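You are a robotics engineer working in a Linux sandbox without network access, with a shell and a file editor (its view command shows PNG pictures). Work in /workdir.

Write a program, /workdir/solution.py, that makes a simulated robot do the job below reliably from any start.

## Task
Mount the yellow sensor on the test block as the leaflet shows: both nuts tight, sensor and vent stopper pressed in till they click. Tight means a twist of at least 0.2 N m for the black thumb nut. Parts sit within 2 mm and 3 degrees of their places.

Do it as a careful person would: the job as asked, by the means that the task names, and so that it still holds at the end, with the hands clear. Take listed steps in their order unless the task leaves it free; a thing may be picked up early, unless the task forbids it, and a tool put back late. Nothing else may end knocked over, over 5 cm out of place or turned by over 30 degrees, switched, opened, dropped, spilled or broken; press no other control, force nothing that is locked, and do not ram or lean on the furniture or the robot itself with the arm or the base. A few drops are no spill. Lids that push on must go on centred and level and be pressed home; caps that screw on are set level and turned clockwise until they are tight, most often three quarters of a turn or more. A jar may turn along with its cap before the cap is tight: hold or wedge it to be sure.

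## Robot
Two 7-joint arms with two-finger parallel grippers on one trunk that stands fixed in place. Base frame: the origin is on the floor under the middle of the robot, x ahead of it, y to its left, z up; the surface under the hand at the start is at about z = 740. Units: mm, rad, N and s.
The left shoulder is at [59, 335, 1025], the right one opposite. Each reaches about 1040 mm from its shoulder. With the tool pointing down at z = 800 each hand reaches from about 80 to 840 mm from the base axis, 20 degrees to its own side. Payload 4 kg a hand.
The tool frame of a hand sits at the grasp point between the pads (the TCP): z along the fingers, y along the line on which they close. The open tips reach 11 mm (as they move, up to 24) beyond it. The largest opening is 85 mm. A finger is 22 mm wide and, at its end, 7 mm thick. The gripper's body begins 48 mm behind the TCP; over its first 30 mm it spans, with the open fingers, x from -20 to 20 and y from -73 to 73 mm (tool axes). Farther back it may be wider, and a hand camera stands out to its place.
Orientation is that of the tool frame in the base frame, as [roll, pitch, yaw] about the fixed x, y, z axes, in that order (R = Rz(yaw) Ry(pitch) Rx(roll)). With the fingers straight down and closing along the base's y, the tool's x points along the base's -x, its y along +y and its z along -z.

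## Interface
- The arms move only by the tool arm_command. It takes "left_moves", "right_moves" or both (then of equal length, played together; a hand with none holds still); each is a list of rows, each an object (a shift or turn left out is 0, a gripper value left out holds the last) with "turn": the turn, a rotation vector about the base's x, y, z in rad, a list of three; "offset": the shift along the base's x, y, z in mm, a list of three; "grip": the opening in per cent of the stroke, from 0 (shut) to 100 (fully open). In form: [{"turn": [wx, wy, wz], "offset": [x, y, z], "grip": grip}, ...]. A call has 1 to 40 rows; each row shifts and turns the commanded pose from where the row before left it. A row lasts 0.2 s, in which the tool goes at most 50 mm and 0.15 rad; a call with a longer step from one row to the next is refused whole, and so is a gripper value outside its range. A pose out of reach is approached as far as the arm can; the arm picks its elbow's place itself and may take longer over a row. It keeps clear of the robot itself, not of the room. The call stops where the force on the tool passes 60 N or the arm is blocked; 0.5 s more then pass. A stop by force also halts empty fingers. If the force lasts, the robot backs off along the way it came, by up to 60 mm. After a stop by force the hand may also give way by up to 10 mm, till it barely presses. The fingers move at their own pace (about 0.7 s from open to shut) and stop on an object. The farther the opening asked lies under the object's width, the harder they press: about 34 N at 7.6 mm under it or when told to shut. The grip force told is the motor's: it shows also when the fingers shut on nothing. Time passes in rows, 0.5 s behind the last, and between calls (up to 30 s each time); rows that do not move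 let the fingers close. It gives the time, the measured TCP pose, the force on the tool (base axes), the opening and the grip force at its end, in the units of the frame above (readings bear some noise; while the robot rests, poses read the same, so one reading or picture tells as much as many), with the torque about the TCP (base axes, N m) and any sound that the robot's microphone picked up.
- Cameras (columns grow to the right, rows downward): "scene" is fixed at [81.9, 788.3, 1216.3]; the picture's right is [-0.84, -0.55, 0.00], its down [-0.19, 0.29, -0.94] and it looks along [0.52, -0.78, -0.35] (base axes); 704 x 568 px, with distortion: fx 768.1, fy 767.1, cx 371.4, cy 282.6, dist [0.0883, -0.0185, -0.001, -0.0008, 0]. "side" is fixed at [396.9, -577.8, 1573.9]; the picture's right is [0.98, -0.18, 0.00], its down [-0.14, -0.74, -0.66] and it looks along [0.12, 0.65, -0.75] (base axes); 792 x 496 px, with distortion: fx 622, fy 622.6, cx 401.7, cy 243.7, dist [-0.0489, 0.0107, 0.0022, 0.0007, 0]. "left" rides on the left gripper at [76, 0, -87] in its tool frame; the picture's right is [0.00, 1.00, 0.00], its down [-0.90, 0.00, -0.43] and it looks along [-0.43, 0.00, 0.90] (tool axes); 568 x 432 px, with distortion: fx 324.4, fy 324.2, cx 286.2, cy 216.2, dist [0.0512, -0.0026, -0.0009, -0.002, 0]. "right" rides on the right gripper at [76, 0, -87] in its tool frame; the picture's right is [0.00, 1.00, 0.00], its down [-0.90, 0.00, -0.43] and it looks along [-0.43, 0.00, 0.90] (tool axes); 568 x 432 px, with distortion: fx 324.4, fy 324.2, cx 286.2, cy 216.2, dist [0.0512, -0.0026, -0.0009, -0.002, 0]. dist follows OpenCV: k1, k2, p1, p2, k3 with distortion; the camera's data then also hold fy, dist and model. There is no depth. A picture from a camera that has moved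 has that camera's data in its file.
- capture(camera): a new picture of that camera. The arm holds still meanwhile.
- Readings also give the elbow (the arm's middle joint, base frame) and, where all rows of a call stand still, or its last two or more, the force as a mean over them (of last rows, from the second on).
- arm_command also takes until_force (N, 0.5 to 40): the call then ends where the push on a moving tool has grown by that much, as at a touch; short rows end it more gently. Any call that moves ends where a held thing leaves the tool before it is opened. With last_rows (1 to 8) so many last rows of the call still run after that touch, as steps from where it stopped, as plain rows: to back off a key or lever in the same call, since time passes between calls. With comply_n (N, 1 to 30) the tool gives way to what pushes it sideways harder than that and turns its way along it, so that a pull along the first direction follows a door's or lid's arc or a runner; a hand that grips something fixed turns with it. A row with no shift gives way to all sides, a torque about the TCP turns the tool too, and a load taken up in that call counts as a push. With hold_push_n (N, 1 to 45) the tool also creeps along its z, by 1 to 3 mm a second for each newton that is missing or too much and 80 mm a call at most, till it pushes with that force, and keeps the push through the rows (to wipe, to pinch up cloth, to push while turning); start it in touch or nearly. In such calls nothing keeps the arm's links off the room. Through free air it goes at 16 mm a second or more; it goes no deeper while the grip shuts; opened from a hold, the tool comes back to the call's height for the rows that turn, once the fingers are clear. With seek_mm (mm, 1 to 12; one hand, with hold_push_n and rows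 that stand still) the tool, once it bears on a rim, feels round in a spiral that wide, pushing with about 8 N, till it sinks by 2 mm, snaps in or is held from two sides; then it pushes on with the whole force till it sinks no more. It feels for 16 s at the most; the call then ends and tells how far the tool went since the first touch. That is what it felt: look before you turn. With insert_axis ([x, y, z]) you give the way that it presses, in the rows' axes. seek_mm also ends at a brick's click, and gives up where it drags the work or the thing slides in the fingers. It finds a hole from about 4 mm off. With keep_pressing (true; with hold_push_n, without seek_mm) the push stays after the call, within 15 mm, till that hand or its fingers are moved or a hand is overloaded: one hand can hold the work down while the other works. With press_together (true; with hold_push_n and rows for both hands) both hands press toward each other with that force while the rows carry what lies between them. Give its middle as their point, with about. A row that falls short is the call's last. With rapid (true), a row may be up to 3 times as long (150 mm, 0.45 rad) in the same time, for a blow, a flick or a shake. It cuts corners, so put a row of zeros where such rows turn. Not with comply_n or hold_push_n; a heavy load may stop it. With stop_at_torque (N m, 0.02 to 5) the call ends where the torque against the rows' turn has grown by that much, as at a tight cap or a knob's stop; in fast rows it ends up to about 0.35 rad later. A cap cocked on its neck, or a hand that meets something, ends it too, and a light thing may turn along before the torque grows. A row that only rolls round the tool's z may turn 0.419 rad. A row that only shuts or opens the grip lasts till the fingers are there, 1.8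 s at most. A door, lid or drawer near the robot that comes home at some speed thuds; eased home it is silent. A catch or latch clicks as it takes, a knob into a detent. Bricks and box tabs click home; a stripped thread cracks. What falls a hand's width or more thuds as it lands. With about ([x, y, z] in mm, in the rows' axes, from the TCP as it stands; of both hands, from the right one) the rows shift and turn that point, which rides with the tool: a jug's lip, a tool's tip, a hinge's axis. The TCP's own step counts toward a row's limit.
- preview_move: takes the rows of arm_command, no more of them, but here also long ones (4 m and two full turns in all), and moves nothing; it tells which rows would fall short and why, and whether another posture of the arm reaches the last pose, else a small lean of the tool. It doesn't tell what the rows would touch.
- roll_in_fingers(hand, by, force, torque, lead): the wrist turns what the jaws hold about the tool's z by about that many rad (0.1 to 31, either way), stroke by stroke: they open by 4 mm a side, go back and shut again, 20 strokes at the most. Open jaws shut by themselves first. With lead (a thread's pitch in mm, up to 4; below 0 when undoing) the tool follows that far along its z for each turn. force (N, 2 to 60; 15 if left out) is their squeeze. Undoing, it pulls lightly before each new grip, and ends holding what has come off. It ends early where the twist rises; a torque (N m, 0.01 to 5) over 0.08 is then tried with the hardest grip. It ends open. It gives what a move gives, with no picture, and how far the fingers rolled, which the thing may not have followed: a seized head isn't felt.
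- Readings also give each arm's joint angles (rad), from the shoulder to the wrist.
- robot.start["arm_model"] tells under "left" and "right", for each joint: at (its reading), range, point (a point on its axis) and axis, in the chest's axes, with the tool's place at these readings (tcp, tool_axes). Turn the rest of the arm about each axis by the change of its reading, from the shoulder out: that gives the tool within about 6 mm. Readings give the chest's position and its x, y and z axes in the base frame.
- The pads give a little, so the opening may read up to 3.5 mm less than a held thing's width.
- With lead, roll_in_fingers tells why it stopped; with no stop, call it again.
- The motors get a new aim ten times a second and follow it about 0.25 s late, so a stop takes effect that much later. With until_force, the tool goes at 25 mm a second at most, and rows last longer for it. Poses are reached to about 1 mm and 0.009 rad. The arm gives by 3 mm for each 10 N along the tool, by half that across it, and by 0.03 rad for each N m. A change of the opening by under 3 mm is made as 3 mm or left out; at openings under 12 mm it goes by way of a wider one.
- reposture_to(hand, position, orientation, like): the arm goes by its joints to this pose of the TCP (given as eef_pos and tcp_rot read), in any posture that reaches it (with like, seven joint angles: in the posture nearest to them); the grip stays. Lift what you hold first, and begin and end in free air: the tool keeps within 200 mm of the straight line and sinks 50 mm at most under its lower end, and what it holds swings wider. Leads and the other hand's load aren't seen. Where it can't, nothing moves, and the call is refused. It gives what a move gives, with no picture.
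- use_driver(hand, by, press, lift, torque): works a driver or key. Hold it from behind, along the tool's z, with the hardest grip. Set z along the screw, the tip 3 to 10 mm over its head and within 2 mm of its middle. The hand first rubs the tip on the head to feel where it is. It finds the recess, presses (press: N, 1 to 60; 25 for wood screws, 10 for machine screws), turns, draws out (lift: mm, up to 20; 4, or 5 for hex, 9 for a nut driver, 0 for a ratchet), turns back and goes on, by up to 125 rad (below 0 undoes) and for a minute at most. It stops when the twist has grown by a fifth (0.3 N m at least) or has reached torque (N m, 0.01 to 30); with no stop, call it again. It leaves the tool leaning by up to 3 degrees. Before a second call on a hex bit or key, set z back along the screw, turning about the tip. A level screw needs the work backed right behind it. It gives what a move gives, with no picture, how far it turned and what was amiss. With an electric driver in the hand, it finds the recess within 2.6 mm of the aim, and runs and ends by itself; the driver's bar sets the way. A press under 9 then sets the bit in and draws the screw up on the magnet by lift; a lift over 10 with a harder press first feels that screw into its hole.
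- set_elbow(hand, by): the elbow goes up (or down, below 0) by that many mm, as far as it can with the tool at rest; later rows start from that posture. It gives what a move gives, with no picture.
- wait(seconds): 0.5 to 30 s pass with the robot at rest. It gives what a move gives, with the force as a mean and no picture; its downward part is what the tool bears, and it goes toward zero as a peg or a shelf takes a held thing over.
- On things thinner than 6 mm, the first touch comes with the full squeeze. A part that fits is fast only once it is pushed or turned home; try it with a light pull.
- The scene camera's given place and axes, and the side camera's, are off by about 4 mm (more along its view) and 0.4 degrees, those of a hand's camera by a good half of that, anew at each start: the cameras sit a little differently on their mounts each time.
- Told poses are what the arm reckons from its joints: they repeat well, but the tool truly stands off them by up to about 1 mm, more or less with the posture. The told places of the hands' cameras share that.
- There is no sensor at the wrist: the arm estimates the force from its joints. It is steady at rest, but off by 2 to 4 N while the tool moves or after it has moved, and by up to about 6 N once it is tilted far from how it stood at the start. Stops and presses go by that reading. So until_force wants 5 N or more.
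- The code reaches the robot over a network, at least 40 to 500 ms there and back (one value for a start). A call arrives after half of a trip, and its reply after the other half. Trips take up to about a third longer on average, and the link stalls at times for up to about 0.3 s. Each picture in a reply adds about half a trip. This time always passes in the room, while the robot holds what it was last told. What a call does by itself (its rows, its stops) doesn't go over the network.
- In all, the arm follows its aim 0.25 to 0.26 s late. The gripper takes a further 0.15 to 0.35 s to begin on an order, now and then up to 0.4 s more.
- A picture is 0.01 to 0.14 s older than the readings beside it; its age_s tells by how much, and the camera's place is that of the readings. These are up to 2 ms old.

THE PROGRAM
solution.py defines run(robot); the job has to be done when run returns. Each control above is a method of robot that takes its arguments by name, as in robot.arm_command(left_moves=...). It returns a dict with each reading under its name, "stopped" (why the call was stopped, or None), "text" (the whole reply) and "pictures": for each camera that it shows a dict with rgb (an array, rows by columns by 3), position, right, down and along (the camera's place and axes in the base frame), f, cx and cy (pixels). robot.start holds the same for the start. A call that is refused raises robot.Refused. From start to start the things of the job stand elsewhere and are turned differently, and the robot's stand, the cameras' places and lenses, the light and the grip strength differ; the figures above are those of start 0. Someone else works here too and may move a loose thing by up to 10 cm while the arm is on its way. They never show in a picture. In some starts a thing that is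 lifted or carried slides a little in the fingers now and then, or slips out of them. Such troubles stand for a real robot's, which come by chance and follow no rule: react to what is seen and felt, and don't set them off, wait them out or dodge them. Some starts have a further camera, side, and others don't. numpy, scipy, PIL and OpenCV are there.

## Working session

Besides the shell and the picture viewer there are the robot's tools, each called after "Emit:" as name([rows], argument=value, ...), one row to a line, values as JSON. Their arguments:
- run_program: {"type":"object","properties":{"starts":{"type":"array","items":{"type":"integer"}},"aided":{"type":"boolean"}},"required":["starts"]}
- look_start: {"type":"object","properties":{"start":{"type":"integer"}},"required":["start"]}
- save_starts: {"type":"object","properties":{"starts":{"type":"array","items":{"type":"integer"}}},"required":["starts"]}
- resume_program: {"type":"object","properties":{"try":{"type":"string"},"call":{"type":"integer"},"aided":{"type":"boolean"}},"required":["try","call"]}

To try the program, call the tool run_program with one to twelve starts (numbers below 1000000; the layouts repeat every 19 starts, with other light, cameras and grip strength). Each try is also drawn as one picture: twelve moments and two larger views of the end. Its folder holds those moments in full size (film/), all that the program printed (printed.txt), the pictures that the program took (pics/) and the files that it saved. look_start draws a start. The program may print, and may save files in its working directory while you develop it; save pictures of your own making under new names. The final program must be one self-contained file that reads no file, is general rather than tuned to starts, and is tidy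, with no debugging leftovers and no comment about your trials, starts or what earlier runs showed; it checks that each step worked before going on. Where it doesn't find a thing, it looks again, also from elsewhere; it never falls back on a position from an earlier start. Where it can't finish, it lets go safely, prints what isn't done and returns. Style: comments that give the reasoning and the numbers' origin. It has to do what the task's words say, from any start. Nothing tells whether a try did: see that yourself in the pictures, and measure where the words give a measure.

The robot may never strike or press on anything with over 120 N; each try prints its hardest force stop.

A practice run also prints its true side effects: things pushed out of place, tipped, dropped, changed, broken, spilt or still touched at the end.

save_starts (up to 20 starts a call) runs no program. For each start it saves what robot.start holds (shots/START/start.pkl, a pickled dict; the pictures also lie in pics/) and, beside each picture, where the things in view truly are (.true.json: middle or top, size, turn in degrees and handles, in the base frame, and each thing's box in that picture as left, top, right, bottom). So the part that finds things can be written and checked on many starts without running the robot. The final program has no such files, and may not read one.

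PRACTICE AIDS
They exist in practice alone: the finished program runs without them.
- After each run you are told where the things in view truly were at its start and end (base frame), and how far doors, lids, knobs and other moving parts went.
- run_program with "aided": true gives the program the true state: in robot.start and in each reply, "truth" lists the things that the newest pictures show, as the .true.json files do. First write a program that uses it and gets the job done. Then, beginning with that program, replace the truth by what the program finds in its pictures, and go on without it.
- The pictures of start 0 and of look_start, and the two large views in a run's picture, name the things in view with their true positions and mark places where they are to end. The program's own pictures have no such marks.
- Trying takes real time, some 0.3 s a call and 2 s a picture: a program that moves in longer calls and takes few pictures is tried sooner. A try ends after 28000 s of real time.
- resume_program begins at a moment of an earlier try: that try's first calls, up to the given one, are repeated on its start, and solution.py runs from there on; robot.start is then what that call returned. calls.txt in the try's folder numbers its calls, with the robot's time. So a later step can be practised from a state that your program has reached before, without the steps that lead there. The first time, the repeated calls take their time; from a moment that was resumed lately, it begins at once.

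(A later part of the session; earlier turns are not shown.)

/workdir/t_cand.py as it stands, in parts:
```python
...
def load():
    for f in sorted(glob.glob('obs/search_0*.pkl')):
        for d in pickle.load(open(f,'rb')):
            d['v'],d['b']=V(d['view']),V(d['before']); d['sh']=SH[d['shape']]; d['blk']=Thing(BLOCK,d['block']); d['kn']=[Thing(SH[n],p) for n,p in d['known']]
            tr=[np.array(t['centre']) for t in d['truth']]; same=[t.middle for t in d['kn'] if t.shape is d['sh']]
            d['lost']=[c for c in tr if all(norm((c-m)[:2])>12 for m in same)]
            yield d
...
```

```bash
cd /workdir; cat p5_job.py; cat build.py
```

```text
# ---------------------------------------------------------------------------- the job

def seat_at(xy, z, yaw=0.0):
    return frame(turn(yaw * UP), (*xy, z))


# seat    the thing's final pose in the block's frame; the heights were found by touch
# proud   how far over that it is brought; from there it falls, or is screwed or pressed home
# entry   the height over that at which it begins to meet what takes it
# slack   how far short of that it may stop
# seek    if it bears on a rim, it may be pushed in; ring and flange lie loose, so nothing may push on them
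Step = collections.namedtuple('Step', 'shape seat proud entry slack seek')
STEPS = ([Step(RING, seat_at(PORT, -3.3), 0, 3, 4.2, False), Step(FLANGE, seat_at(PORT, 4), 0, 3, 1.6, False)]
         + [Step(CLAMP, seat_at(stud, 0, yaw), 18, 12, 2, False) for stud, yaw in zip(STUDS, (-np.pi / 2, np.pi / 2))]
         + [Step(NUT, seat_at(stud, 18), 7, 5, 1.5, True) for stud in STUDS]
         + [Step(SENSOR, seat_at(PORT, 34), 1, 15, 3, True), Step(STOPPER, seat_at(VENT, 0), 1, 11, 4, True)])
# Where else to try round a place that was missed: the holes have 1 mm of play, the aim is up to 2 mm off.
AROUND = [1.2 * np.array([np.cos(a), np.sin(a), 0]) for a in np.array([0, 2, 4, 1, 3, 5]) * np.pi / 3]


class Job(Bench):

    # ------------------------------------------------------------------------ fetching

    def fetch(self, shape, seat, near):
        """Take up a thing of that shape with a hold that suits the seat; return the plan for it.
        With no seat, put it aside. If one is missing, it is looked for near that point first."""
        looked = None
        for _ in range(20):
            while self.count(shape) < WANTED[shape]:
                self.search(shape, near)
            things = sorted([thing for thing in self.loose if thing.shape is shape],
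                            key=lambda thing: self.block.distance(thing.middle))
            # If there is no room for the fingers, a part that lies in the way is moved first.
            choices = [(thing, seat) for thing in things] \
                + [(other, None) for other in things[0].near(self.loose, 45) if other.shape is not STAND]
            plan = next(filter(None, itertools.starmap(self.plan, choices)), None)
            if not plan:
                raise Trouble(f'the {shape.name} lies where no hand can take it')
            if looked != (plan.hand, plan.thing):
                looked = plan.hand, plan.thing
                self.check(plan.hand, plan.thing, yaw_and_lean(plan.pick)[0])
                continue
            say(plan.thing.shape.name, plan.hand.side, round(plan.cost, 2), plan.thing.middle, round(plan.thing.support, 2), 'err', true_err(plan.thing), 'w', plan.hold.width, 'lean', np.degrees([norm(yaw_and_lean(p)[1]) for p in (plan.pick, plan.place)]).round(), 'stage', plan.stage and (plan.stage.middle[:2], plan.stage.way.handlings))  #DEV
            looked = None
            if self.pick(plan):
                if plan.stage:
                    self.put_down(plan)
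                if not plan.stage or (seat is None and plan.thing.shape is shape):
                    return plan
        raise Trouble(f'the {shape.name} could not be picked up')

    def approach(self, plan):
        """Where the hand comes from: from above, the pads passing the thing on both sides, or
        along the fingers if something overhangs them."""
        _, across, along = plan.pick[:3, :3].T
        things = self.fixed(plan.hand) + self.loose

        def room(back):
            return min(2, *(self.clearance(plan.hand, shifted(plan.pick, share * back), plan.hold.points, things)
                            for share in (0.25, 0.5, 0.75, 1)))

        return shifted(plan.pick, max(32 * unit(UP - across * across[2]), -45 * along, key=room))

    def pick(self, plan):
        """Tells whether the thing is in the hand. It is left lying if the arm could not get to it
        or on from there; if it isn't where it was seen, it is looked for."""
        hand, hold, thing, above = plan.hand, plan.hold, plan.thing, self.approach(plan)
        arrived = self.travel(hand, above, hold.opening)
        if not arrived or not self.route(hand, shifted(plan.place, 25 * UP)):
            say('BARRED', arrived, REC.last['text'][:200])  #DEV
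            hand.barred.append(hand.wrist(plan.place if arrived else plan.pick))
            return False
        hand.barred.clear()
        self.loose.remove(thing)
        there = hand.move(plan.pick, step=4, until_force=10)
        if there:
            hand.grip(hold.width - 4.5)         # gives 16 to 21 N
            say('  grip', hand.opening, hand.squeeze)  #DEV
            if hand.squeeze > 8 and hand.opening < hold.width + 2.5:
                # The pads centre the thing between them; along them it is off by what the arm was.
                miss = (hand.pose - plan.pick)[:3, 3] @ plan.pick[:3, :3] * (1, 0, 1)
                hand.held = Thing(thing.shape, shifted(hold.pose, -miss))
                hand.rise(8 if thing.bottom < self.table(hand) + 20 else 36, step=4)    # it may be on a stud
                return True
            hand.grip(hold.opening)
        say('  PICK FAILED', there, hand.opening, (hand.pose - plan.pick)[:3, 3], tru(thing.shape))  #DEV
        hand.move(above, step=10)
        self.search(thing.shape, thing.middle)
        return False

    @staticmethod
    def in_hand(hand, view):
        """Correct the held thing's pose from the picture. It may have slid between the pads, or
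        even tipped; each is taken to be so only if it fits the picture clearly better."""
        held, axes = Thing(hand.held.shape, view.tool @ hand.held.pose), view.tool[:3, :3]
        firm = fit([view], held, [1.5, 0.3, 0.6, 0.003, 0.003, 0.003], axes, reaches=(5, 3, 2, 2))
        guesses = [firm] + sweep([view], [held], 9 * axes.T[[0, 2]])
        slid, tipped = (best_of(fit([view], guess, [2, 0.3, 2, 0.003, pitch, 0.003], axes) for guess in guesses)
                        for pitch in (0.003, 0.1))
        fitted = cheapest([(margin - thing.support, thing) for margin, thing in ((0, firm), (0.06, slid), (0.12, tipped))])[0][1]
        say('  in hand', *np.round([firm.support, slid.support, tipped.support], 2), (fitted.middle - held.middle) @ axes, np.degrees(turn_of(inv(held.pose) @ tipped.pose)).round(1), 'true', true_err(fitted), tru(held.shape))  #DEV
        hand.held = Thing(held.shape, inv(view.tool) @ fitted.pose, fitted.support)

    @staticmethod
    def aim_for(hand, target, planned):
        """The tool's pose that brings the held thing to the target, as near to the planned as may be."""
        if hand.held.shape.symmetric:
            (a, b), (c, d) = (inv(target) @ planned @ hand.held.pose)[:2, :2]
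            target = target @ frame(turn(np.arctan2(c - b, a + d) * UP))
        return target @ inv(hand.held.pose)

    @staticmethod
    def let_go(hand):
        if hand.held:
            hand.held = None
            hand.grip(hand.opening + 10)
            hand.rise(20)

    def put_down(self, plan):
        """Put the held thing on its stage. If it was turned over, see how it has come to rest."""
        hand, stage = plan.hand, plan.stage
        if not self.travel(hand, shifted(plan.place, 25 * UP)):
            raise Trouble(f'the {stage.shape.name} could not be carried to a free spot')
        self.in_hand(hand, hand.look())
        goal = self.aim_for(hand, stage.pose, plan.place)
        room = apply(goal, finger_points(hand.opening))[:, 2].min() - stage.bottom
        hand.move(shifted(goal, (8 - min(room, 0)) * UP))
        hand.lower(shifted(goal, max(-1, -room) * UP))
        self.let_go(hand)
        if plan.thing.up @ stage.shape.ways[0].axes[2] > 0.99:
            self.loose.append(stage)
        else:
            self.find(stage.shape, stage.middle)

    # ------------------------------------------------------------------------ seating

    def block_in(self, hand, view, thing):
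        """The block as this very picture has it: the arm's readings are off by up to 1 mm, by posture."""
        block = fit([view], hand.block, [0.7, 0.7, 0.3, 1e-4, 1e-4, 0.002], others=[thing] + self.fixed(hand)[1:])
        return block if block.support > SURE else hand.block

    def goal_from_picture(self, plan, target):
        """The tool's pose that brings the held thing to the target (in the block's frame), and the
        pose that it has now. Both come from one picture, so the errors of camera and arm cancel."""
        hand = plan.hand
        view = hand.look()
        self.in_hand(hand, view)
        block = self.block_in(hand, view, Thing(hand.held.shape, view.tool @ hand.held.pose))
        return self.aim_for(hand, block.pose @ target, plan.place), view.tool

    def insert(self, plan, step):
        """Lower the held thing until it may be let go. If it won't go, look again from above."""
        hand, target = plan.hand, shifted(step.seat, step.proud * UP)
        for _ in range(3):
            above = shifted(self.aim_for(hand, hand.block.pose @ target, plan.place), (step.entry + 12) * UP)
            if not self.travel(hand, above):
                return False
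            goal, _ = self.goal_from_picture(plan, target)
            for aside in [0 * UP] + ([] if step.seek else AROUND):
                hand.move(shifted(goal, aside + (step.entry + 3) * UP), step=10)
                short, before = hand.lower(shifted(goal, aside - 2 * UP)) - 2, np.inf
                say('  lowered', (hand.pose - goal)[:3, 3], hand.force)  #DEV
                while step.seek and step.slack < short < min(before - 1.5, step.entry + 4):
                    hand.command([{}] * 5, hold_push_n=10, seek_mm=3, insert_axis=[0, 0, -1])
                    short, before = (hand.pose - goal)[2, 3], short
                    say('  seek', (hand.pose - goal)[:3, 3], hand.force, (REC.last['stopped'] or '')[30:70])  #DEV
                if short <= step.slack:
                    return True
                hand.rise(max(step.entry + 3 - short, 2), step=4)
        return False

    def centre(self, plan, step):
        """Shift the flange, still held, to the middle of the port. It has over 1 mm of play
        there, and the clamps' feet clear it by only half of that."""
        hand = plan.hand
        for _ in range(6):
            goal, now = self.goal_from_picture(plan, step.seat)
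            miss = (goal - now)[:3, 3] * (1, 1, 0)
            say('  centre', -miss, (hand.pose - now)[:3, 3])  #DEV
            if norm(miss) < 0.4:
                return
            hand.move(shifted(goal, 1.5 * UP))
            hand.lower(shifted(goal, -UP))

    def drop(self, plan, step):
        """Let the clamp fall down its stud. At a height of 10 it has to pass a step on the stud
        and the flange's rim: a push there can flip the flange out of the port, but falling it
        finds its own way. Its foot swings back as it falls, so it is let go a little nearer to the
        flange. The fingers feel whether it hangs, and at last they set it square."""
        hand, width = plan.hand, plan.hold.width
        seat = hand.block.pose @ step.seat
        seated = seat @ inv(plan.hold.pose)
        for bias in (0.7, 0.3, 1.2, 0, 0.7, 1.5, -0.3, 0.7):
            goal, _ = self.goal_from_picture(plan, shifted(step.seat, step.proud * UP))
            hand.move(shifted(goal, bias * seat[:3, 0]), step=4)
            hand.held = None
            hand.grip(width + 6)
            hand.move(shifted(seated, 17 * UP), step=4)         # the tips are 2.5 over a seated clamp
            hand.grip(width - 4.5)
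            say('  dropped', bias, hand.squeeze, tru(CLAMP))  #DEV
            if hand.squeeze < 8:
                hand.grip(width + 8)
                if hand.move(seated, step=4, until_force=8):
                    hand.grip(width - 4.5)
                break
            hand.held = Thing(CLAMP, inv(hand.pose) @ shifted(seat, 9.5 * UP))
            hand.rise(6, step=4)
        hand.held = None
        hand.grip(width + 10)
        hand.rise(35)

    def sits(self, hand, shape, seat, height=2.0):
        """Look, from a second side if need be, whether the thing is within 2 mm and 3 degrees of the seat."""
        yaw = yaw_and_lean(hand.pose)[0]
        for spin in (0, np.pi / 2):
            view = self.look_at(hand, apply(hand.block.pose @ seat, shape.middle), yaw + spin)
            block = self.block_in(hand, view, Thing(shape, hand.block.pose @ seat))
            others = [thing for thing in self.fixed(hand) if thing.shape is not shape or shape in (CLAMP, NUT)]
            others += Thing(shape, block.pose @ seat).near(self.loose, 40)
            thing = fit([view], Thing(shape, block.pose @ seat), [1.5, 1.5, height / 2, 0.02, 0.02, 0.1],
                        others=others, reaches=(5, 4, 3, 2, 2))
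            miss = inv(seat) @ inv(block.pose) @ thing.pose
            twist = turn_of(miss) * (1, 1, not shape.symmetric)
            say('  sits', round(thing.support, 2), miss[:3, 3], np.degrees(twist), tru(shape))  #DEV
            there = thing.support > (0.4 if shape is FLANGE else 0.5)       # its edges are faint, grey on grey
            if there and norm(miss[:2, 3]) < 2 and abs(miss[2, 3]) < height and norm(twist) < np.radians(3):
                return True
        say('NOT SEATED', shape.name, tru(shape))  #DEV
        return False

    def tighten(self, hand, step):
        """Screw the held nut down: about 7 turns at a pitch of 1 mm, 2 turns a call. It is tight
        when two calls in a row end at 0.35 N m: the 0.2 asked for, and 0.15 for the reading's error."""
        hand.held, width, stops = None, GRIPS[NUT][0].width, 0
        hand.grip(width + 8)
        for _ in range(12):
            # The hand follows the nut down; from 30 over the block the fingers' backs clear the flange's hub.
            height = hand.block.middle[2] + 30 + tip_length(width)
            hand.move(tool_pose((*hand.pose[:2, 3], height), yaw_and_lean(hand.pose)[0]), step=4)
            reply = hand.note(self.robot.roll_in_fingers(hand=hand.side, by=31, force=15, torque=0.35, lead=1.0))
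            say('  rolled', reply['fingers rolled'], (reply['stopped'] or '')[:30], reply.get('heard'), tru(NUT))  #DEV
            stops = stops + 1 if 'twist' in (reply['stopped'] or '') else 0
            if stops == 2:
                break
        hand.rise(20)
        down = self.sits(hand, NUT, step.seat)
        if down != (stops == 2):
            raise Trouble('a thumb nut ' + ('does not get tight' if down else 'jams above its clamp'))
        return down

    def press(self, hand, step):
        """Press the thing home from straight above with the shut fingers, harder till it clicks.
        Push fits take up to 30 N."""
        self.mounted.append(Thing(step.shape, step.seat))
        top = (0, 0, step.shape.wires[:, 2].max() + tip_length(0))
        options = []
        for other, yaw in itertools.product([other for other in self.hands if other.block], np.arange(12) * np.pi / 6):
            pose = tool_pose(apply(other.block.pose @ step.seat, top), yaw)
            options.append((other.strain(pose) ** 2 + 0.2 * (other is not hand)
                            + 0.05 * abs(other.posture(pose)[2] - other.joints[6])
                            + max(20 - self.clearance(other, pose, HAND_POINTS, self.fixed(other)), 0), other, pose))
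        _, hand, pose = cheapest(options)[0]
        self.travel(hand, shifted(pose, 25 * UP), 0)
        hand.move(shifted(pose, 5 * UP), step=10)
        for force in (10, 24, 32, 40):
            if not any(other.heard_click for other in self.hands):
                hand.command([{}] * 8, hold_push_n=force)
                say('  press', force, REC.last.get('heard'), (hand.pose - pose)[:3, 3], hand.force, tru(step.shape))  #DEV
        hand.rise(30)
        self.mounted.pop()
        if not any(other.heard_click for other in self.hands) or not self.sits(hand, step.shape, step.seat):
            raise Trouble(f'the {step.shape.name} has not clicked home')
        return True

    def attempt(self, step):
        """Fetch the thing and bring it home. Tells whether that worked; if not, it is found again.
        Ring and flange are looked at afterwards, by base_is_shifted."""
        target = shifted(step.seat, step.proud * UP)
        plan = self.fetch(step.shape, target, self.place_of(step))
        hand, done = plan.hand, True
        for either in self.hands:
            either.heard_click = False
        if not self.insert(plan, step):
            self.put_down(plan._replace(place=plan.pick, stage=plan.thing))
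            return False
        if step.shape is RING:
            self.let_go(hand)
        elif step.shape is FLANGE:
            self.centre(plan, step)
            self.let_go(hand)
        elif step.shape is CLAMP:
            self.drop(plan, step)
            done = self.sits(hand, CLAMP, step.seat)
        elif step.shape is NUT:
            done = self.tighten(hand, step)
        else:
            self.let_go(hand)
            done = self.sits(hand, step.shape, target, height=4) and self.press(hand, step)
        if not done:
            self.find(step.shape, self.place_of(step))
        return done

    def place_of(self, step):
        return apply(self.block.pose @ step.seat, step.shape.middle)

    def find_dropped(self):
        """Look for what has slipped out of a hand: under it, if it stood still, or else all round."""
        hand = next(hand for hand in self.hands if hand.held)
        shape, near, hand.held = hand.held.shape, apply(hand.pose, hand.held.middle), None
        say('DROPPED', shape.name, (near - self.block.middle).round(), tru(shape))  #DEV
        hand.rise(50)
        self.search(shape, near)

    def base_is_shifted(self):
        """Until a nut is tight, ring and flange lie loose, and whatever touches them may shift
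        them. Look at the upper one, unless a fallen part covers it."""
        if not self.mounted or any(thing.shape is NUT for thing in self.mounted):
            return False
        step = STEPS[min(len(self.mounted), 2) - 1]
        hand = min([hand for hand in self.hands if hand.block], key=lambda hand: norm(hand.pose[:3, 3] - self.block.middle))
        return not Thing(step.shape, self.block.pose @ step.seat).near(self.loose, 10) \
            and not self.sits(hand, step.shape, step.seat)

    def assemble(self):
        """Go through the steps of the leaflet; a step that fails is begun again. While ring or
        flange are out of place, what lies on top is taken off and put aside."""
        for _ in range(4 * len(STEPS)):
            try:
                while self.base_is_shifted():
                    self.mounted.pop()
                    step = STEPS[len(self.mounted)]
                    self.find(step.shape, self.place_of(step))
                    self.fetch(step.shape, None, self.place_of(step))
                step = STEPS[len(self.mounted)]
                if self.attempt(step):
                    self.mounted.append(Thing(step.shape, step.seat))
            except Dropped:
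                self.find_dropped()
            if len(self.mounted) == len(STEPS):
                return
        raise Trouble(f'the {step.shape.name} does not go into its place')

    def withdraw(self):
        """Set down what a hand still holds, right where it is, and take both hands clear."""
        for hand in self.hands:
            if hand.held:
                with contextlib.suppress(Dropped):
                    hand.lower(shifted(hand.aim, (TABLE - hand.aim[2, 3]) * UP), step=4)
                self.let_go(hand)
        for hand in sorted(self.hands, key=lambda hand: hand.pose[2, 3]):
            self.park(hand)


def run(robot):
    job = Job(robot)
    try:
        job.survey()
        job.assemble()
    except (Trouble, robot.Refused) as trouble:
        print(f'Stopped: {trouble}. Not mounted:', ', '.join(step.shape.name for step in STEPS[len(job.mounted):]))
    job.withdraw()
# usage: build.py [final] | [job=FILE] [replay=RUN:CALL]
import sys
a=dict(x.split('=') if '=' in x else (x,1) for x in sys.argv[1:])
parts=['p1_model.py','p2_vision.py','p3_hand.py']+a.get('job','p4_bench.py,p5_job.py').split(',')
s=''.join(open(p).read() for p in parts)
if 'final' in a:
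    s=''.join(l for l in s.splitlines(True) if not l.rstrip().endswith('#DEV'))
else:
    r,n=(a['replay'].split(':') if 'replay' in a else (None,0))
    s+=f"\nREPLAY={repr('/workdir/runs/'+r+'/log.pkl') if r else None}; UPTO={n}\n"+open('dev.py').read()
open(a.get('out','solution.py'),'w').write(s)
```

```bash
cd /workdir; cat tj.py; python3 tj.py 043_start42 200 214; grep -n "rolled\|sits\|nut" runs/043_start42/trace.txt | head -40; ls runs/043_start42
```

```text
# tj.py RUN a b : calls with poses, yaw/lean, joints
import pickle,sys,numpy as np
from scipy.spatial.transform import Rotation as R
np.set_printoptions(suppress=True,precision=2,linewidth=200)
L=pickle.load(open(f'/workdir/runs/{sys.argv[1]}/log.pkl','rb'))
for n in range(int(sys.argv[2]),min(int(sys.argv[3])+1,len(L))):
    name,k,r=L[n]
    if name=='capture': continue
    s='left' if 'left_moves' in k or k.get('hand')=='left' else 'right'
    rows=k.get(s+'_moves',[]); M=R.from_euler('xyz',r[s+'_tcp_rot']).as_matrix()
    print(n,s[0],name[:5],len(rows),np.round(sum(np.array(x.get('offset',[0,0,0])) for x in rows)),np.round(r[s+'_eef_pos']),'z',M[:,2],'x',M[:,0],'j',np.array(r[s+'_joint angles']),'w',r[s+'_width'],(r.get('stopped') or '')[:60])
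200 l arm_c 1 [ 0.  1. -9.] [578. 122. 835.] z [-0.   -0.01 -1.  ] x [-0.71 -0.71  0.  ] j [ 0.28  0.8  -0.17  1.38  0.14  0.97  1.87] w 25.9 
201 l arm_c 5 [  0.   0. -10.] [579. 122. 827.] z [ 0.   -0.01 -1.  ] x [-0.71 -0.71  0.  ] j [ 0.3   0.81 -0.14  1.39  0.12  0.95  1.89] w 25.9 
202 l arm_c 1 [0 0 0] [578. 122. 826.] z [ 0.  0. -1.] x [-0.71 -0.71 -0.  ] j [ 0.31  0.81 -0.14  1.39  0.12  0.95  1.88] w 33.9 
203 l arm_c 1 [-1.  0.  2.] [578. 122. 828.] z [ 0.  0. -1.] x [-0.71 -0.71 -0.  ] j [ 0.3   0.81 -0.14  1.38  0.12  0.96  1.88] w 33.9 
204 l roll_ 0 0 [580. 122. 826.] z [ 0.01 -0.01 -1.  ] x [-0.82  0.57 -0.01] j [-0.03  0.96 -0.81  1.37  0.71  1.1   2.87] w 38.7 
205 l arm_c 1 [0. 0. 2.] [580. 122. 828.] z [ 0.  0. -1.] x [-0.82  0.57 -0.  ] j [-0.02  0.96 -0.8   1.36  0.71  1.12  2.87] w 38.7 
206 l roll_ 0 0 [580. 122. 825.] z [ 0.  0. -1.] x [-0.82  0.57 -0.  ] j [-0.03  0.98 -0.83  1.36  0.75  1.13  2.85] w 58.9 
207 l arm_c 1 [0. 0. 3.] [581. 122. 828.] z [-0.   -0.01 -1.  ] x [-0.82  0.57 -0.  ] j [-0.04  0.97 -0.84  1.36  0.74  1.13  2.86] w 58.9 
208 l roll_ 0 0 [581. 122. 828.] z [-0.01  0.   -1.  ] x [-0.35 -0.94 -0.  ] j [ 0.15  0.86 -0.42  1.35  0.37  1.02  1.29] w 38.7 the twist at the wrist rose to the torque asked for
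209 l arm_c 1 [0. 0. 0.] [581. 122. 827.] z [-0.  0. -1.] x [-0.35 -0.94  0.  ] j [ 0.15  0.85 -0.42  1.36  0.37  1.    1.28] w 38.7 
210 l roll_ 0 0 [581. 123. 828.] z [ 0.  0. -1.] x [-0.41 -0.91 -0.  ] j [ 0.14  0.85 -0.44  1.36  0.39  1.01  1.34] w 37.8 the twist at the wrist rose to the torque asked for
211 l arm_c 3 [ 0.  0. 20.] [580. 122. 848.] z [ 0.  0. -1.] x [-0.41 -0.91 -0.  ] j [ 0.14  0.83 -0.45  1.35  0.38  1.05  1.35] w 37.8 
8:[71]   sits 0.79 [-0.27 -0.37 -0.32] [0.49 0.18 0.  ] (580,80,776 y9 t0)
15:[91]   sits 0.76 [-0.01 -0.19  0.01] [ 0.13 -0.01  0.  ] (580,80,793 y-57 t0)
22:[118]   sits 0.91 [-0.23 -0.23 -0.72] [0.16 0.06 0.1 ] (775,92,749 y89 t0) (580,117,783 y90 t0)
23:[121]   sits 0.75 [ 0.03 -0.16  0.07] [0.32 0.06 0.  ] (580,80,793 y-57 t0)
33:[164]   sits 0.94 [ 0.47  0.05 -0.28] [-0.09  0.17  0.22] (580,45,783 y-90 t0) (580,117,783 y90 t0)
34:[167]   sits 0.76 [ 0.02  0.5  -0.33] [0.18 0.01 0.  ] (580,80,793 y-57 t0)
35:[172] thumb nut right 2.34 [747.44 -40.25 752.15] 0.77 err [ 0.4 -0.3  0.1] w 25.6 lean [15. 15.] stage (array([ 500., -200.]), 0)
38:[190] thumb nut left 0.23 [ 500.4  -199.34  752.56] 0.68 err [1.4 0.7 0.6] w 25.6 lean [0. 0.] stage None
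42:[204]   rolled 13.963  None (767,-290,748 y-98 t0) (580,122,804 y-19 t0)
43:[206]   rolled 15.708  None (767,-290,748 y-98 t0) (580,122,801 y161 t0)
44:[208]   rolled 8.308 the twist at the wrist rose to None (767,-290,748 y-98 t0) (580,122,800 y33 t0)
45:[210]   rolled 0.035 the twist at the wrist rose to None (767,-290,748 y-98 t0) (580,122,800 y29 t0)
46:[214]   sits 0.82 [ 0.11  0.02 -0.35] [-0.34  0.13 -0.  ] (767,-290,748 y-98 t0) (580,122,800 y29 t0)
47:[219] thumb nut right 0.68 [ 767.44 -290.63  752.14] 0.82 err [ 0.4 -0.6  0.1] w 25.6 lean [0. 0.] stage None
51:[233]   rolled 17.453  None (580,38,803 y-1 t0) (580,122,800 y29 t0)
52:[235]   rolled 15.708  None (580,38,801 y179 t0) (580,122,800 y29 t0)
53:[237]   rolled 4.712 the twist at the wrist rose to None (580,38,800 y-115 t0) (580,122,800 y29 t0)
54:[239]   rolled 0.017 the twist at the wrist rose to None (580,38,800 y-126 t0) (580,122,800 y29 t0)
55:[243]   sits 0.85 [ 0.03 -0.03 -0.01] [-0.32 -0.56  0.  ] (580,38,800 y-126 t0) (580,122,800 y29 t0)
71:[322]   sits 0.78 [0.47 1.47 1.5 ] [ 0.27 -0.05  0.  ] (580,81,833 y161 t0)
74:[331]   sits 0.76 [0.46 1.24 1.08] [0.33 0.03 0.  ] (580,81,832 y161 t0)
86:[379]   sits 0.87 [-0.35 -0.63 -0.39] [-0.06 -0.52  0.  ] (580,-12,777 y144 t0)
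89:[388]   sits 0.83 [-0.35 -0.19 -0.28] [-0.09 -0.3   0.  ] (580,-12,776 y144 t0)
calls.txt
film
film.png
log.pkl
pics
printed.txt
solution.py
trace.txtTraceback (most recent call last):
  File "/workdir/tj.py", line 10, in <module>
    rows=k.get(s+'_moves',[]); M=R.from_euler('xyz',r[s+'_tcp_rot']).as_matrix()
                                                    ~^^^^^^^^^^^^^^
KeyError: 'left_tcp_rot'
```

```bash
cd /workdir; python3 - <<'E'
import pickle,glob,numpy as np
L=pickle.load(open('runs/043_start42/log.pkl','rb'))
for n in (204,206,208):
    print(n,L[n][1]); print(L[n][2]['text'][:900]); print()
E
python3 - <<'E'
import pickle,glob,numpy as np
from scipy.spatial.transform import Rotation as R
import os
for f in sorted(glob.glob('/workdir/runs/0[234]*/log.pkl')):
    try: L=pickle.load(open(f,'rb'))
    except Exception as e: continue
    out=[]
    for n,(name,k,r) in enumerate(L):
        if name=='roll_in_fingers':
            s=k['hand']; out.append(f"{s[0]}{r[s+'_width']:.0f}/{r[s+'_eef_pos'][2]:.0f}/{r.get('fingers rolled',0):.0f}")
    if out: print(f.split('/')[-2],' '.join(out))
E
```

```text
204 {'hand': 'left', 'by': 31, 'force': 15, 'torque': 0.35, 'lead': 1.0}
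time_s: 373.5
left_eef_pos: [580.0, 122.1, 826.2]
left_tcp_rot: [-3.136, 0.01, 2.534]
left_contact_force: [0.8, -0.8, 0.9]
left_mean force: [0.82, -0.9, 0.94]
left_wrist_torque: [0.21, 0.08, 0.08]
left_width: 38.7
left_grasp_force: 0.1
left_joint angles: [-0.028, 0.956, -0.805, 1.372, 0.714, 1.101, 2.871]
left_elbow: [401.0, 347.0, 1271.0]
right_eef_pos: [379.8, -480.0, 1019.9]
right_tcp_rot: [-3.14, 0.0, 1.574]
right_contact_force: [0.7, 1.6, 2.1]
right_mean force: [0.71, 1.6, 1.98]
right_wrist_torque: [-0.01, 0.15, 0.08]
right_width: 35.2
right_grasp_force: 0.0
right_joint angles: [-0.459, 0.143, -0.019, 1.792, 0.005, 1.208, 2.012]
right_elbow: [110.9, -361.0, 1441.0]
chest position: [-0.0, 0.0, 1025.0]
chest axes: [[1.0, 0.0, 0.0], [0.0, 1.0, 0.0], [0.0, 0.0, 1.0]]
fingers rolled: 13.963
strokes: 5

206 {'hand': 'left', 'by': 31, 'force': 15, 'torque': 0.35, 'lead': 1.0}
time_s: 452.8
left_eef_pos: [580.3, 121.9, 825.2]
left_tcp_rot: [3.138, 0.0, 2.531]
left_contact_force: [-0.8, -1.4, 0.7]
left_mean force: [-0.9, -1.37, 0.65]
left_wrist_torque: [0.23, -0.22, -0.05]
left_width: 58.9
left_grasp_force: 0.2
left_joint angles: [-0.03, 0.976, -0.834, 1.36, 0.749, 1.131, 2.854]
left_elbow: [405.2, 347.9, 1265.1]
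right_eef_pos: [379.8, -480.0, 1019.9]
right_tcp_rot: [-3.14, 0.0, 1.574]
right_contact_force: [0.8, 2.0, 2.8]
right_mean force: [0.89, 1.99, 2.76]
right_wrist_torque: [-0.26, 0.11, 0.02]
right_width: 35.2
right_grasp_force: 0.1
right_joint angles: [-0.459, 0.143, -0.019, 1.792, 0.005, 1.208, 2.012]
right_elbow: [110.9, -361.0, 1441.0]
chest position: [-0.0, 0.0, 1025.0]
chest axes: [[1.0, 0.0, 0.0], [0.0, 1.0, 0.0], [0.0, 0.0, 1.0]]
fingers rolled: 15.708
strokes: 6

208 {'hand': 'left', 'by': 31, 'force': 15, 'torque': 0.35, 'lead': 1.0}
time_s: 507.4
left_eef_pos: [580.7, 122.5, 827.5]
left_tcp_rot: [3.131, 0.0, -1.932]
left_contact_force: [-0.1, -1.2, 0.5]
left_mean force: [-0.1, -1.3, 0.52]
left_wrist_torque: [0.19, 0.06, 0.06]
left_width: 38.7
left_grasp_force: 0.2
left_joint angles: [0.154, 0.859, -0.422, 1.351, 0.372, 1.021, 1.288]
left_elbow: [374.1, 288.0, 1301.9]
right_eef_pos: [379.8, -480.0, 1019.9]
right_tcp_rot: [-3.14, 0.0, 1.574]
right_contact_force: [0.8, 2.0, 2.2]
right_mean force: [0.79, 2.02, 2.19]
right_wrist_torque: [-0.27, 0.1, 0.0]
right_width: 35.2
right_grasp_force: 0.0
right_joint angles: [-0.459, 0.143, -0.019, 1.792, 0.005, 1.208, 2.012]
right_elbow: [110.9, -361.0, 1441.0]
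chest position: [-0.0, 0.0, 1025.0]
chest axes: [[1.0, 0.0, 0.0], [0.0, 1.0, 0.0], [0.0, 0.0, 1.0]]
fingers rolled: 8.308
strokes: 5
stopped: the twist at the wrist rose to the torque asked for

021_start4 l39/826/14 l39/827/13 l39/827/12 l38/828/0 r38/826/17 r38/827/16 r38/828/5 r38/830/0
027_start0 l38/825/14 l38/827/13 l38/828/11 l39/830/0 l38/828/0 l39/826/14 l39/827/16 l39/828/9 l39/829/0 l38/829/0
027_start10 l38/826/15 l38/827/16 l38/829/8 l38/828/0 r39/824/18 r39/827/16 r39/828/5 r39/828/0
027_start12 l39/825/17 l38/827/13 l39/828/8 l38/828/0 r38/826/14 r38/826/16 r38/828/8 r39/828/0 r38/828/0
027_start5 l38/825/14 l38/826/13 l37/826/11 l38/829/0 r38/826/18 r38/826/16 r37/828/5 r39/828/0
027_start8 r38/827/14 r38/827/16 r38/828/8 r39/828/0 r38/823/15 r38/827/13 r38/827/11 r38/829/0
027_start9 r38/824/17 r38/827/16 r38/827/6 r38/829/0 r39/826/14 r39/827/13 r38/827/11 r39/829/1 r38/828/0
028_start1 l39/827/14 l38/828/13 l37/827/12 l38/828/0 r38/824/17 r38/827/13 r37/827/8 r38/828/0
028_start12 l38/823/14 l38/826/13 l38/827/12 l38/829/0 l38/825/14 l38/826/13 l38/826/11 l39/828/0 l38/828/0
028_start13 r38/824/16 r38/826/12 r38/827/10 r38/829/0 r39/826/16 r38/828/13 r39/828/9 r38/828/1 r38/828/0
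028_start14 r38/826/17 r38/827/13 r38/829/8 r38/829/0 r39/827/15 r38/827/16 r38/829/8 r38/829/0
028_start15 r38/824/17 r38/826/16 r38/828/6 r38/828/0 r39/826/14 r38/825/16 r38/828/9 r39/828/0 r38/828/0
028_start16 r39/824/14 r39/826/12 r39/827/12 r38/828/0 r39/824/14 r39/827/13 r39/825/12 r38/828/0
029_start17 l38/825/14 l38/828/16 l38/827/8 l38/828/0 l39/826/14 l38/827/13 l38/826/12 l39/828/0 l38/828/0
029_start18 l38/826/14 l38/826/16 l38/828/9 l38/828/0 r38/826/17 r38/827/13 r38/828/9 r38/828/0 l38/828/0
029_start2 r38/825/14 r38/826/16 r37/827/8 r38/828/0 r38/825/15 r38/827/13 r37/827/11 r39/828/0 r38/828/0
029_start3 l38/827/14 l38/827/13 l37/826/11 l39/828/0 r38/825/17 r38/827/12 r37/828/8 r39/828/0 l39/828/0
030_start25 r38/824/14 r38/827/12 r38/826/11 r38/829/0 r38/825/14 r38/826/13 r38/826/11 r39/828/0 r38/828/0
030_start26 r39/827/14 r39/826/18 r39/828/6 r38/828/0 r38/826/15 r38/827/16 r38/828/7 r38/828/0
030_start30 l38/826/15 l38/826/13 l38/826/11 l38/828/0 r39/826/18 r38/826/16 r38/827/5 r38/828/0
032_start19 l39/826/14 l39/826/16 l39/828/9 l38/828/0 l38/827/14 l38/827/16 l38/828/8 l38/828/0
032_start20 l38/827/14 l38/826/13 l38/828/12 l39/828/0 l38/828/0 r38/825/17 r38/827/13 r38/828/8 r38/829/0
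032_start21 r38/825/17 r38/825/16 r37/829/5 r39/828/0 r38/828/0 r38/826/14 r38/827/13 r37/826/11 r39/828/0 r38/828/0
032_start22 l38/824/14 l38/826/16 l37/827/8 l38/828/0 l38/825/18 l38/826/13 l38/827/7 l38/828/0
032_start23 l39/826/14 l39/827/13 l39/827/11 l39/828/0 l38/829/0 r39/827/14 r39/828/13 r38/826/11 r39/829/0
032_start24 l38/826/14 l38/826/13 l38/827/12 l38/828/0 r39/826/14 r39/827/16 r39/827/8 r38/828/0
033_start21 r38/825/17 r38/825/16 r37/829/5 r39/828/0 r38/828/0 r38/826/14 r38/827/13 r37/826/11 r39/828/0 r38/828/0
034_start22 l38/824/14 l38/826/16 l37/827/8 l38/828/0 l38/825/18 l38/826/13 l38/827/7 l38/828/0
036_start27 r38/825/18 r38/825/18 r38/829/2 r38/829/0 r39/824/16 r39/826/13 r39/828/10 r38/829/0
036_start28 r38/826/17 r38/828/16 r38/827/5 r38/829/0 r38/826/16 r38/827/16 r38/829/6 r38/829/0
039_start31 l38/826/14 l38/826/13 l38/826/12 l38/828/0
039_start32 r38/826/16 r38/827/16 r38/827/7 r38/828/0 r39/826/14 r39/826/16 r39/826/8 r38/829/0
039_start33 r38/827/17 r38/825/18 r38/828/3 r38/829/0 r38/825/16 r37/827/18 r38/828/4 r38/828/0
039_start36 l39/826/17 l39/827/13 l39/826/8 l38/829/0 l38/826/14 l38/826/13 l38/827/12 l39/828/0 l38/828/0
041_start31 l38/827/17 l38/826/13 l38/828/8 l38/828/0 l38/824/17 l38/827/13 l38/828/8 l38/828/0
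041_start32 r38/827/16 r38/826/16 r38/827/7 r38/828/0 r39/827/14 r39/826/16 r39/826/9 r38/828/0
041_start33 r38/826/17 r38/827/13 r38/827/8 r38/828/0
041_start34 r38/826/16 r38/826/13 r38/828/9 r38/828/1 r38/828/0 l38/825/17 l38/826/13 l38/827/9 l37/829/3 l39/828/1 l39/828/0 l38/828/3 l38/828/4
041_start35 l39/826/17 l38/827/13 l38/826/9 l38/828/0 r38/828/14 r38/826/16 r38/829/8 r38/829/0
041_start36 l38/826/13 l38/826/13 l38/827/12 l38/829/0 l38/825/14 l38/826/13 l38/827/12 l38/828/0
043_start37 l39/824/14 l38/829/13 l39/826/12 l38/828/0 r39/824/17 r39/826/16 r39/828/5 r38/828/0
043_start38 l39/826/14 l39/828/13 l39/827/11 l38/828/0 l38/826/14 l38/827/16 l38/826/8 l39/828/0
043_start39 l38/827/14 l38/826/13 l38/827/12 l38/828/0 r38/826/17 r38/827/13 r37/828/8 r39/828/0
043_start40 r38/826/14 r38/826/12 r38/826/12 r38/827/0 r39/825/16 r39/826/16 r39/826/6 r38/828/0
043_start41 l38/826/14 l38/826/16 l38/829/8 l38/828/4 r38/824/17 r38/827/16 r38/827/5 r38/828/0
043_start42 l39/826/14 l59/825/16 l39/828/8 l38/828/0 r38/826/17 r38/828/16 r38/828/5 r39/828/0
```

```bash
cd /workdir; sed -n 200,210p runs/043_start42/calls.txt | cut -c1-200; cat dev.py; cat x_slip.py; python3 - <<'E'
import pickle
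L=pickle.load(open('runs/043_start42/log.pkl','rb'))
for n in (202,204,206,208):
    print(n,[(t['name'][-6:],t.get('middle'),t.get('turn')) for t in L[n][2].get('truth',[]) if 'clamp' in t['name'] or 'flange' in t['name'] or 'nut' in t['name']])
print(L[204][2]['truth'][0])
E
```

```text
200 308.1 s arm_command
201 309.9 s arm_command
202 311.2 s arm_command
203 312.2 s arm_command
204 373.5 s roll_in_fingers
205 374.4 s arm_command
206 452.8 s roll_in_fingers
207 453.8 s arm_command
208 507.4 s roll_in_fingers
209 508.4 s arm_command
210 520.6 s roll_in_fingers


# ---- development hook (not part of the final program)
import pickle as _pk, time as _tm, os as _os
np.set_printoptions(suppress=True, precision=2, linewidth=170)
class _Rec:
    def __init__(s, robot, replay=None, upto=0):
        s._r, s.log, s.replay, s.upto = robot, [], replay, upto
        s.Refused = robot.Refused
        s.start = _unpack(replay[0][2]) if replay else robot.start
        s.log.append(('start', {}, _pack(s.start))); s.n = 0; s.last = s.start
    def __getattr__(s, name):
        def call(**k):
            s.n += 1
            if s.replay and s.n <= s.upto:
                assert s.replay[s.n][0] == name, (s.n, name, s.replay[s.n][0])
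                r = _unpack(s.replay[s.n][2])
            else:
                r = getattr(s._r, name)(**k)
            s.log.append((name, k, _pack(r))); s.last = r
            return r
        return call
def _pack(r):
    r = dict(r)
    r['pictures'] = {c: dict(p, rgb=cv2.imencode('.png', p['rgb'])[1]) for c, p in r.get('pictures', {}).items()}
    return r
def _unpack(r):
    r = dict(r)
    r['pictures'] = {c: dict(p, rgb=cv2.imdecode(p['rgb'], 1)) for c, p in r.get('pictures', {}).items()}
    return r
def say(*a):
    if REC.n >= REC.upto:
        print(f'[{REC.n}]', *a, file=open('trace.txt', 'a'))
        if str(a[0]).strip()[:4].isupper(): print(f'[{REC.n}]', *a)
def tru(shape):
    return ' '.join('(%.0f,%.0f,%.0f y%.0f t%.0f)' % (*t['centre'], t['yaw'], t['tilt']) for t in REC.last.get('truth', []) if shape.name in t['name'])
def true_err(thing):
    c = apply(thing.pose, {RING: (0, 0, 5), FLANGE: (0, 0, 15), CLAMP: (5.75, 0, 9), NUT: (0, 0, 8), SENSOR: (0, 0, 24), STOPPER: (0, 0, 2)}[thing.shape])
    e = [c - t['centre'] for t in REC.last.get('truth', []) if thing.shape.name in t['name']]
    return min(e, key=norm).round(1) if e else None
_run = run
def run(robot):
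    global REC
    cv2.setNumThreads(1)
    REC = _Rec(robot, _pk.load(open(REPLAY, 'rb')) if REPLAY else None, UPTO)
    t0 = _tm.process_time()
    try:
        _run(REC)
    finally:
        _pk.dump(REC.log, open('log.pkl', 'wb'))
        print('cpu', round(_tm.process_time() - t0), 'calls', REC.n)

# stress test of the recovery: the fingers are opened somewhere along some carries
_cmd, _pick, _S = Hand.command, Job.pick, {'left': None, 'done': set(), 'rng': None}
def pick(self, plan):
    if _S['rng'] is None:
        _S['rng'] = np.random.default_rng(int(abs(self.robot.start['pictures']['left']['f']) * 1000) + SALT)
        _S['steps'] = set(_S['rng'].choice(STEPSET, NDROP, replace=False).tolist())
    k = len(self.mounted); _S['left'] = None; _S['k'] = k
    if k in _S['steps'] and k not in _S['done']:
        _S['left'] = int(_S['rng'].integers(2, 17))
    return _pick(self, plan)
def command(s, rows, aim=None, **o):
    if _S['left'] is not None and s.held and not o and 'offset' in rows[0]:
        if _S['left'] < len(rows):
            k = _S['left']; _S['left'] = None; _S['done'].add(_S['k'])
            rows = rows[:k + 3]; rows[k]['grip'] = percent(s.opening + 12)
            s.note(s.robot.arm_command(**{s.side + '_moves': rows}))
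            raise Dropped
        _S['left'] -= len(rows)
    return _cmd(s, rows, aim, **o)
Hand.command, Job.pick = command, pick
SALT, NDROP, STEPSET = 2, 2, [6, 7]
202 [('flange', None, None), (' clamp', None, None), (' clamp', None, None), ('mb nut', None, None), ('mb nut', None, None)]
204 [('flange', None, None), (' clamp', None, None), (' clamp', None, None), ('mb nut', None, None), ('mb nut', None, None)]
206 [('flange', None, None), (' clamp', None, None), (' clamp', None, None), ('mb nut', None, None), ('mb nut', None, None)]
208 [('flange', None, None), (' clamp', None, None), (' clamp', None, None), ('mb nut', None, None), ('mb nut', None, None)]
{'name': 'centring ring', 'centre': [580.0, 80.0, 776.0], 'size': [51.0, 49.0, 10.0], 'yaw': 9.0, 'tilt': 0, 'foot_top_z': [771.0, 781.0]}
```

```bash
cd /workdir; cat > solution.py <<'E'
import numpy as np
def tru(r):
    return ' '.join('%s(%.1f,%.1f,%.1f y%.1f t%.0f)' % (t['name'][-5:],*t['centre'], t['yaw'], t['tilt']) for t in r.get('truth', []) if any(k in t['name'] for k in ('flange','clamp','nut')))
def run(robot):
    r = robot.roll_in_fingers(hand='left', by=31, force=15, torque=0.35, lead=1.0)
    print(r['time_s'], r['left_eef_pos'], r['left_width'], r['fingers rolled'], r['strokes'], r['stopped'], tru(r))
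    robot.capture(camera='left')
E
```

```text
(no output)
```

Emit:
resume_program(try="043_start42", call=205, aided=true)

```text
start 42: the program ran to its end; ended at 453 s after 2 calls; force stops 0; side effects: none; picture: runs/044_start42/film.png
truly, at the start (base frame, mm): centring ring middle [452.0, 69.0, 745.0], turned 10.0 degrees; adapter flange middle [699.0, 71.0, 755.0], turned -57.0 degrees; claw clamp middle [775.0, 92.0, 749.0], turned 89.0 degrees; claw clamp middle [580.0, -109.0, 749.0], turned -29.0 degrees; black thumb nut middle [767.0, -290.0, 748.0], turned -98.0 degrees; black thumb nut middle [747.0, -40.0, 748.0], turned -29.0 degrees; yellow sensor middle [585.0, 336.0, 756.0], turned 62.0 degrees; vent stopper middle [761.0, 172.0, 749.0], turned 103.0 degrees; red scrap tray middle [610.0, 560.0, 754.0], turned -90.0 degrees; sensor stand middle [720.0, 190.0, 751.0], turned -90.0 degrees
truly, at the end (base frame, mm): centring ring middle [580.0, 80.0, 776.0], turned 6.0 degrees; adapter flange middle [580.0, 80.0, 793.0], turned -63.0 degrees; claw clamp middle [580.0, 44.0, 783.0], turned -93.0 degrees; claw clamp middle [580.0, 116.0, 783.0], turned 93.0 degrees; black thumb nut middle [767.0, -290.0, 748.0], turned -98.0 degrees; black thumb nut middle [580.0, 122.0, 801.0], turned 161.0 degrees; yellow sensor middle [585.0, 336.0, 756.0], turned 62.0 degrees; vent stopper middle [761.0, 172.0, 749.0], turned 103.0 degrees; sensor stand middle [720.0, 190.0, 751.0], turned -90.0 degrees; silver end plate middle [430.0, -610.0, 755.0], turned -90.0 degrees; sensor leaflet middle [921.0, 112.0, 873.0], turned -90.0 degrees; black middle plate middle [430.0, -730.0, 745.0], turned -90.0 degrees; thin stator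 middle [530.0, -730.0, 749.0], turned -90.0 degrees; thick stator middle [630.0, -730.0, 753.0], turned -90.0 degrees; red scrap tray middle [610.0, 560.0, 754.0], turned -90.0 degrees
452.8 [580.5, 121.5, 825.3] 58.9 15.708 6 None lange(580.0,80.0,793.0 y-63.0 t0) clamp(580.0,44.0,783.0 y-93.0 t0) clamp(580.0,116.0,783.0 y93.0 t0) b nut(767.0,-290.0,748.0 y-98.0 t0) b nut(580.0,122.0,801.0 y161.0 t0)
```

```bash
cd /workdir; sed -i 's/by=31/by=12.6/' solution.py
```

```text
(no output)
```

Emit:
resume_program(try="043_start42", call=205, aided=true)

```text
start 42: the program ran to its end; ended at 450 s after 2 calls; force stops 0; side effects: none; picture: runs/045_start42/film.png
truly, at the start (base frame, mm): centring ring middle [452.0, 69.0, 745.0], turned 10.0 degrees; adapter flange middle [699.0, 71.0, 755.0], turned -57.0 degrees; claw clamp middle [775.0, 92.0, 749.0], turned 89.0 degrees; claw clamp middle [580.0, -109.0, 749.0], turned -29.0 degrees; black thumb nut middle [767.0, -290.0, 748.0], turned -98.0 degrees; black thumb nut middle [747.0, -40.0, 748.0], turned -29.0 degrees; yellow sensor middle [585.0, 336.0, 756.0], turned 62.0 degrees; vent stopper middle [761.0, 172.0, 749.0], turned 103.0 degrees; red scrap tray middle [610.0, 560.0, 754.0], turned -90.0 degrees; sensor stand middle [720.0, 190.0, 751.0], turned -90.0 degrees
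truly, at the end (base frame, mm): centring ring middle [580.0, 80.0, 776.0], turned 6.0 degrees; adapter flange middle [584.0, 78.0, 794.0], turned -63.0 degrees; claw clamp middle [580.0, 43.0, 784.0], turned -94.0 degrees; claw clamp middle [581.0, 116.0, 785.0], turned 96.0 degrees; black thumb nut middle [767.0, -290.0, 748.0], turned -98.0 degrees; black thumb nut middle [580.0, 122.0, 802.0], turned -21.0 degrees; yellow sensor middle [585.0, 336.0, 756.0], turned 62.0 degrees; vent stopper middle [761.0, 172.0, 749.0], turned 103.0 degrees; sensor stand middle [720.0, 190.0, 751.0], turned -90.0 degrees; silver end plate middle [430.0, -610.0, 755.0], turned -90.0 degrees; sensor leaflet middle [921.0, 112.0, 873.0], turned -90.0 degrees; black middle plate middle [430.0, -730.0, 745.0], turned -90.0 degrees; thin stator middle [530.0, -730.0, 749.0], turned -90.0 degrees; thick stator middle [630.0, -730.0, 753.0], turned -90.0 degrees; red scrap tray middle [610.0, 560.0, 754.0], turned -90.0 degrees
449.4 [580.1, 122.0, 825.8] 58.9 12.601 6 None lange(584.0,78.0,794.0 y-63.0 t4) clamp(580.0,43.0,784.0 y-94.0 t2) clamp(581.0,116.0,785.0 y96.0 t5) b nut(767.0,-290.0,748.0 y-98.0 t0) b nut(580.0,122.0,802.0 y-21.0 t0)
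```

```bash
cd /workdir; sed -i 's/by=12.6/by=6.2/' solution.py
```

```text
(no output)
```

Emit:
resume_program(try="043_start42", call=205, aided=true)

```text
start 42: the program ran to its end; ended at 407 s after 2 calls; force stops 0; side effects: none; picture: runs/046_start42/film.png
truly, at the start (base frame, mm): centring ring middle [452.0, 69.0, 745.0], turned 10.0 degrees; adapter flange middle [699.0, 71.0, 755.0], turned -57.0 degrees; claw clamp middle [775.0, 92.0, 749.0], turned 89.0 degrees; claw clamp middle [580.0, -109.0, 749.0], turned -29.0 degrees; black thumb nut middle [767.0, -290.0, 748.0], turned -98.0 degrees; black thumb nut middle [747.0, -40.0, 748.0], turned -29.0 degrees; yellow sensor middle [585.0, 336.0, 756.0], turned 62.0 degrees; vent stopper middle [761.0, 172.0, 749.0], turned 103.0 degrees; red scrap tray middle [610.0, 560.0, 754.0], turned -90.0 degrees; sensor stand middle [720.0, 190.0, 751.0], turned -90.0 degrees
truly, at the end (base frame, mm): adapter flange middle [580.0, 80.0, 793.0], turned -57.0 degrees; claw clamp middle [580.0, 45.0, 783.0], turned -90.0 degrees; claw clamp middle [580.0, 117.0, 783.0], turned 90.0 degrees; black thumb nut middle [767.0, -290.0, 748.0], turned -98.0 degrees; black thumb nut middle [580.0, 122.0, 803.0], turned -15.0 degrees; yellow sensor middle [585.0, 336.0, 756.0], turned 62.0 degrees; vent stopper middle [761.0, 172.0, 749.0], turned 103.0 degrees; sensor stand middle [720.0, 190.0, 751.0], turned -90.0 degrees; silver end plate middle [430.0, -610.0, 755.0], turned -90.0 degrees; sensor leaflet middle [921.0, 112.0, 873.0], turned -90.0 degrees; black middle plate middle [430.0, -730.0, 745.0], turned -90.0 degrees; thin stator middle [530.0, -730.0, 749.0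], turned -90.0 degrees; thick stator middle [630.0, -730.0, 753.0], turned -90.0 degrees; red scrap tray middle [610.0, 560.0, 754.0], turned -90.0 degrees
406.4 [580.2, 121.6, 827.5] 38.7 6.196 3 None lange(580.0,80.0,793.0 y-57.0 t0) clamp(580.0,45.0,783.0 y-90.0 t0) clamp(580.0,117.0,783.0 y90.0 t0) b nut(767.0,-290.0,748.0 y-98.0 t0) b nut(580.0,122.0,803.0 y-15.0 t0)
```

```bash
cd /workdir; sed -i 's/by=6.2/by=9.3/' solution.py
```

```text
(no output)
```

Emit:
resume_program(try="043_start42", call=205, aided=true)

```text
start 42: the program ran to its end; ended at 420 s after 2 calls; force stops 0; side effects: none; picture: runs/047_start42/film.png
truly, at the start (base frame, mm): centring ring middle [452.0, 69.0, 745.0], turned 10.0 degrees; adapter flange middle [699.0, 71.0, 755.0], turned -57.0 degrees; claw clamp middle [775.0, 92.0, 749.0], turned 89.0 degrees; claw clamp middle [580.0, -109.0, 749.0], turned -29.0 degrees; black thumb nut middle [767.0, -290.0, 748.0], turned -98.0 degrees; black thumb nut middle [747.0, -40.0, 748.0], turned -29.0 degrees; yellow sensor middle [585.0, 336.0, 756.0], turned 62.0 degrees; vent stopper middle [761.0, 172.0, 749.0], turned 103.0 degrees; red scrap tray middle [610.0, 560.0, 754.0], turned -90.0 degrees; sensor stand middle [720.0, 190.0, 751.0], turned -90.0 degrees
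truly, at the end (base frame, mm): adapter flange middle [580.0, 80.0, 793.0], turned -57.0 degrees; claw clamp middle [580.0, 45.0, 783.0], turned -90.0 degrees; claw clamp middle [580.0, 117.0, 783.0], turned 90.0 degrees; black thumb nut middle [767.0, -290.0, 748.0], turned -98.0 degrees; black thumb nut middle [580.0, 122.0, 802.0], turned 168.0 degrees; yellow sensor middle [585.0, 336.0, 756.0], turned 62.0 degrees; vent stopper middle [761.0, 172.0, 749.0], turned 103.0 degrees; sensor stand middle [720.0, 190.0, 751.0], turned -90.0 degrees; silver end plate middle [430.0, -610.0, 755.0], turned -90.0 degrees; sensor leaflet middle [921.0, 112.0, 873.0], turned -90.0 degrees; black middle plate middle [430.0, -730.0, 745.0], turned -90.0 degrees; thin stator middle [530.0, -730.0, 749.0], turned -90.0 degrees; thick stator middle [630.0, -730.0, 753.0], turned -90.0 degrees; red scrap tray middle [610.0, 560.0, 754.0], turned -90.0 degrees
419.7 [580.6, 121.3, 826.7] 38.7 9.303 4 None lange(580.0,80.0,793.0 y-57.0 t0) clamp(580.0,45.0,783.0 y-90.0 t0) clamp(580.0,117.0,783.0 y90.0 t0) b nut(767.0,-290.0,748.0 y-98.0 t0) b nut(580.0,122.0,802.0 y168.0 t0)
```

```bash
cd /workdir; sed -i 's/by=9.3/by=12.5/' solution.py
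```

```text
(no output)
```

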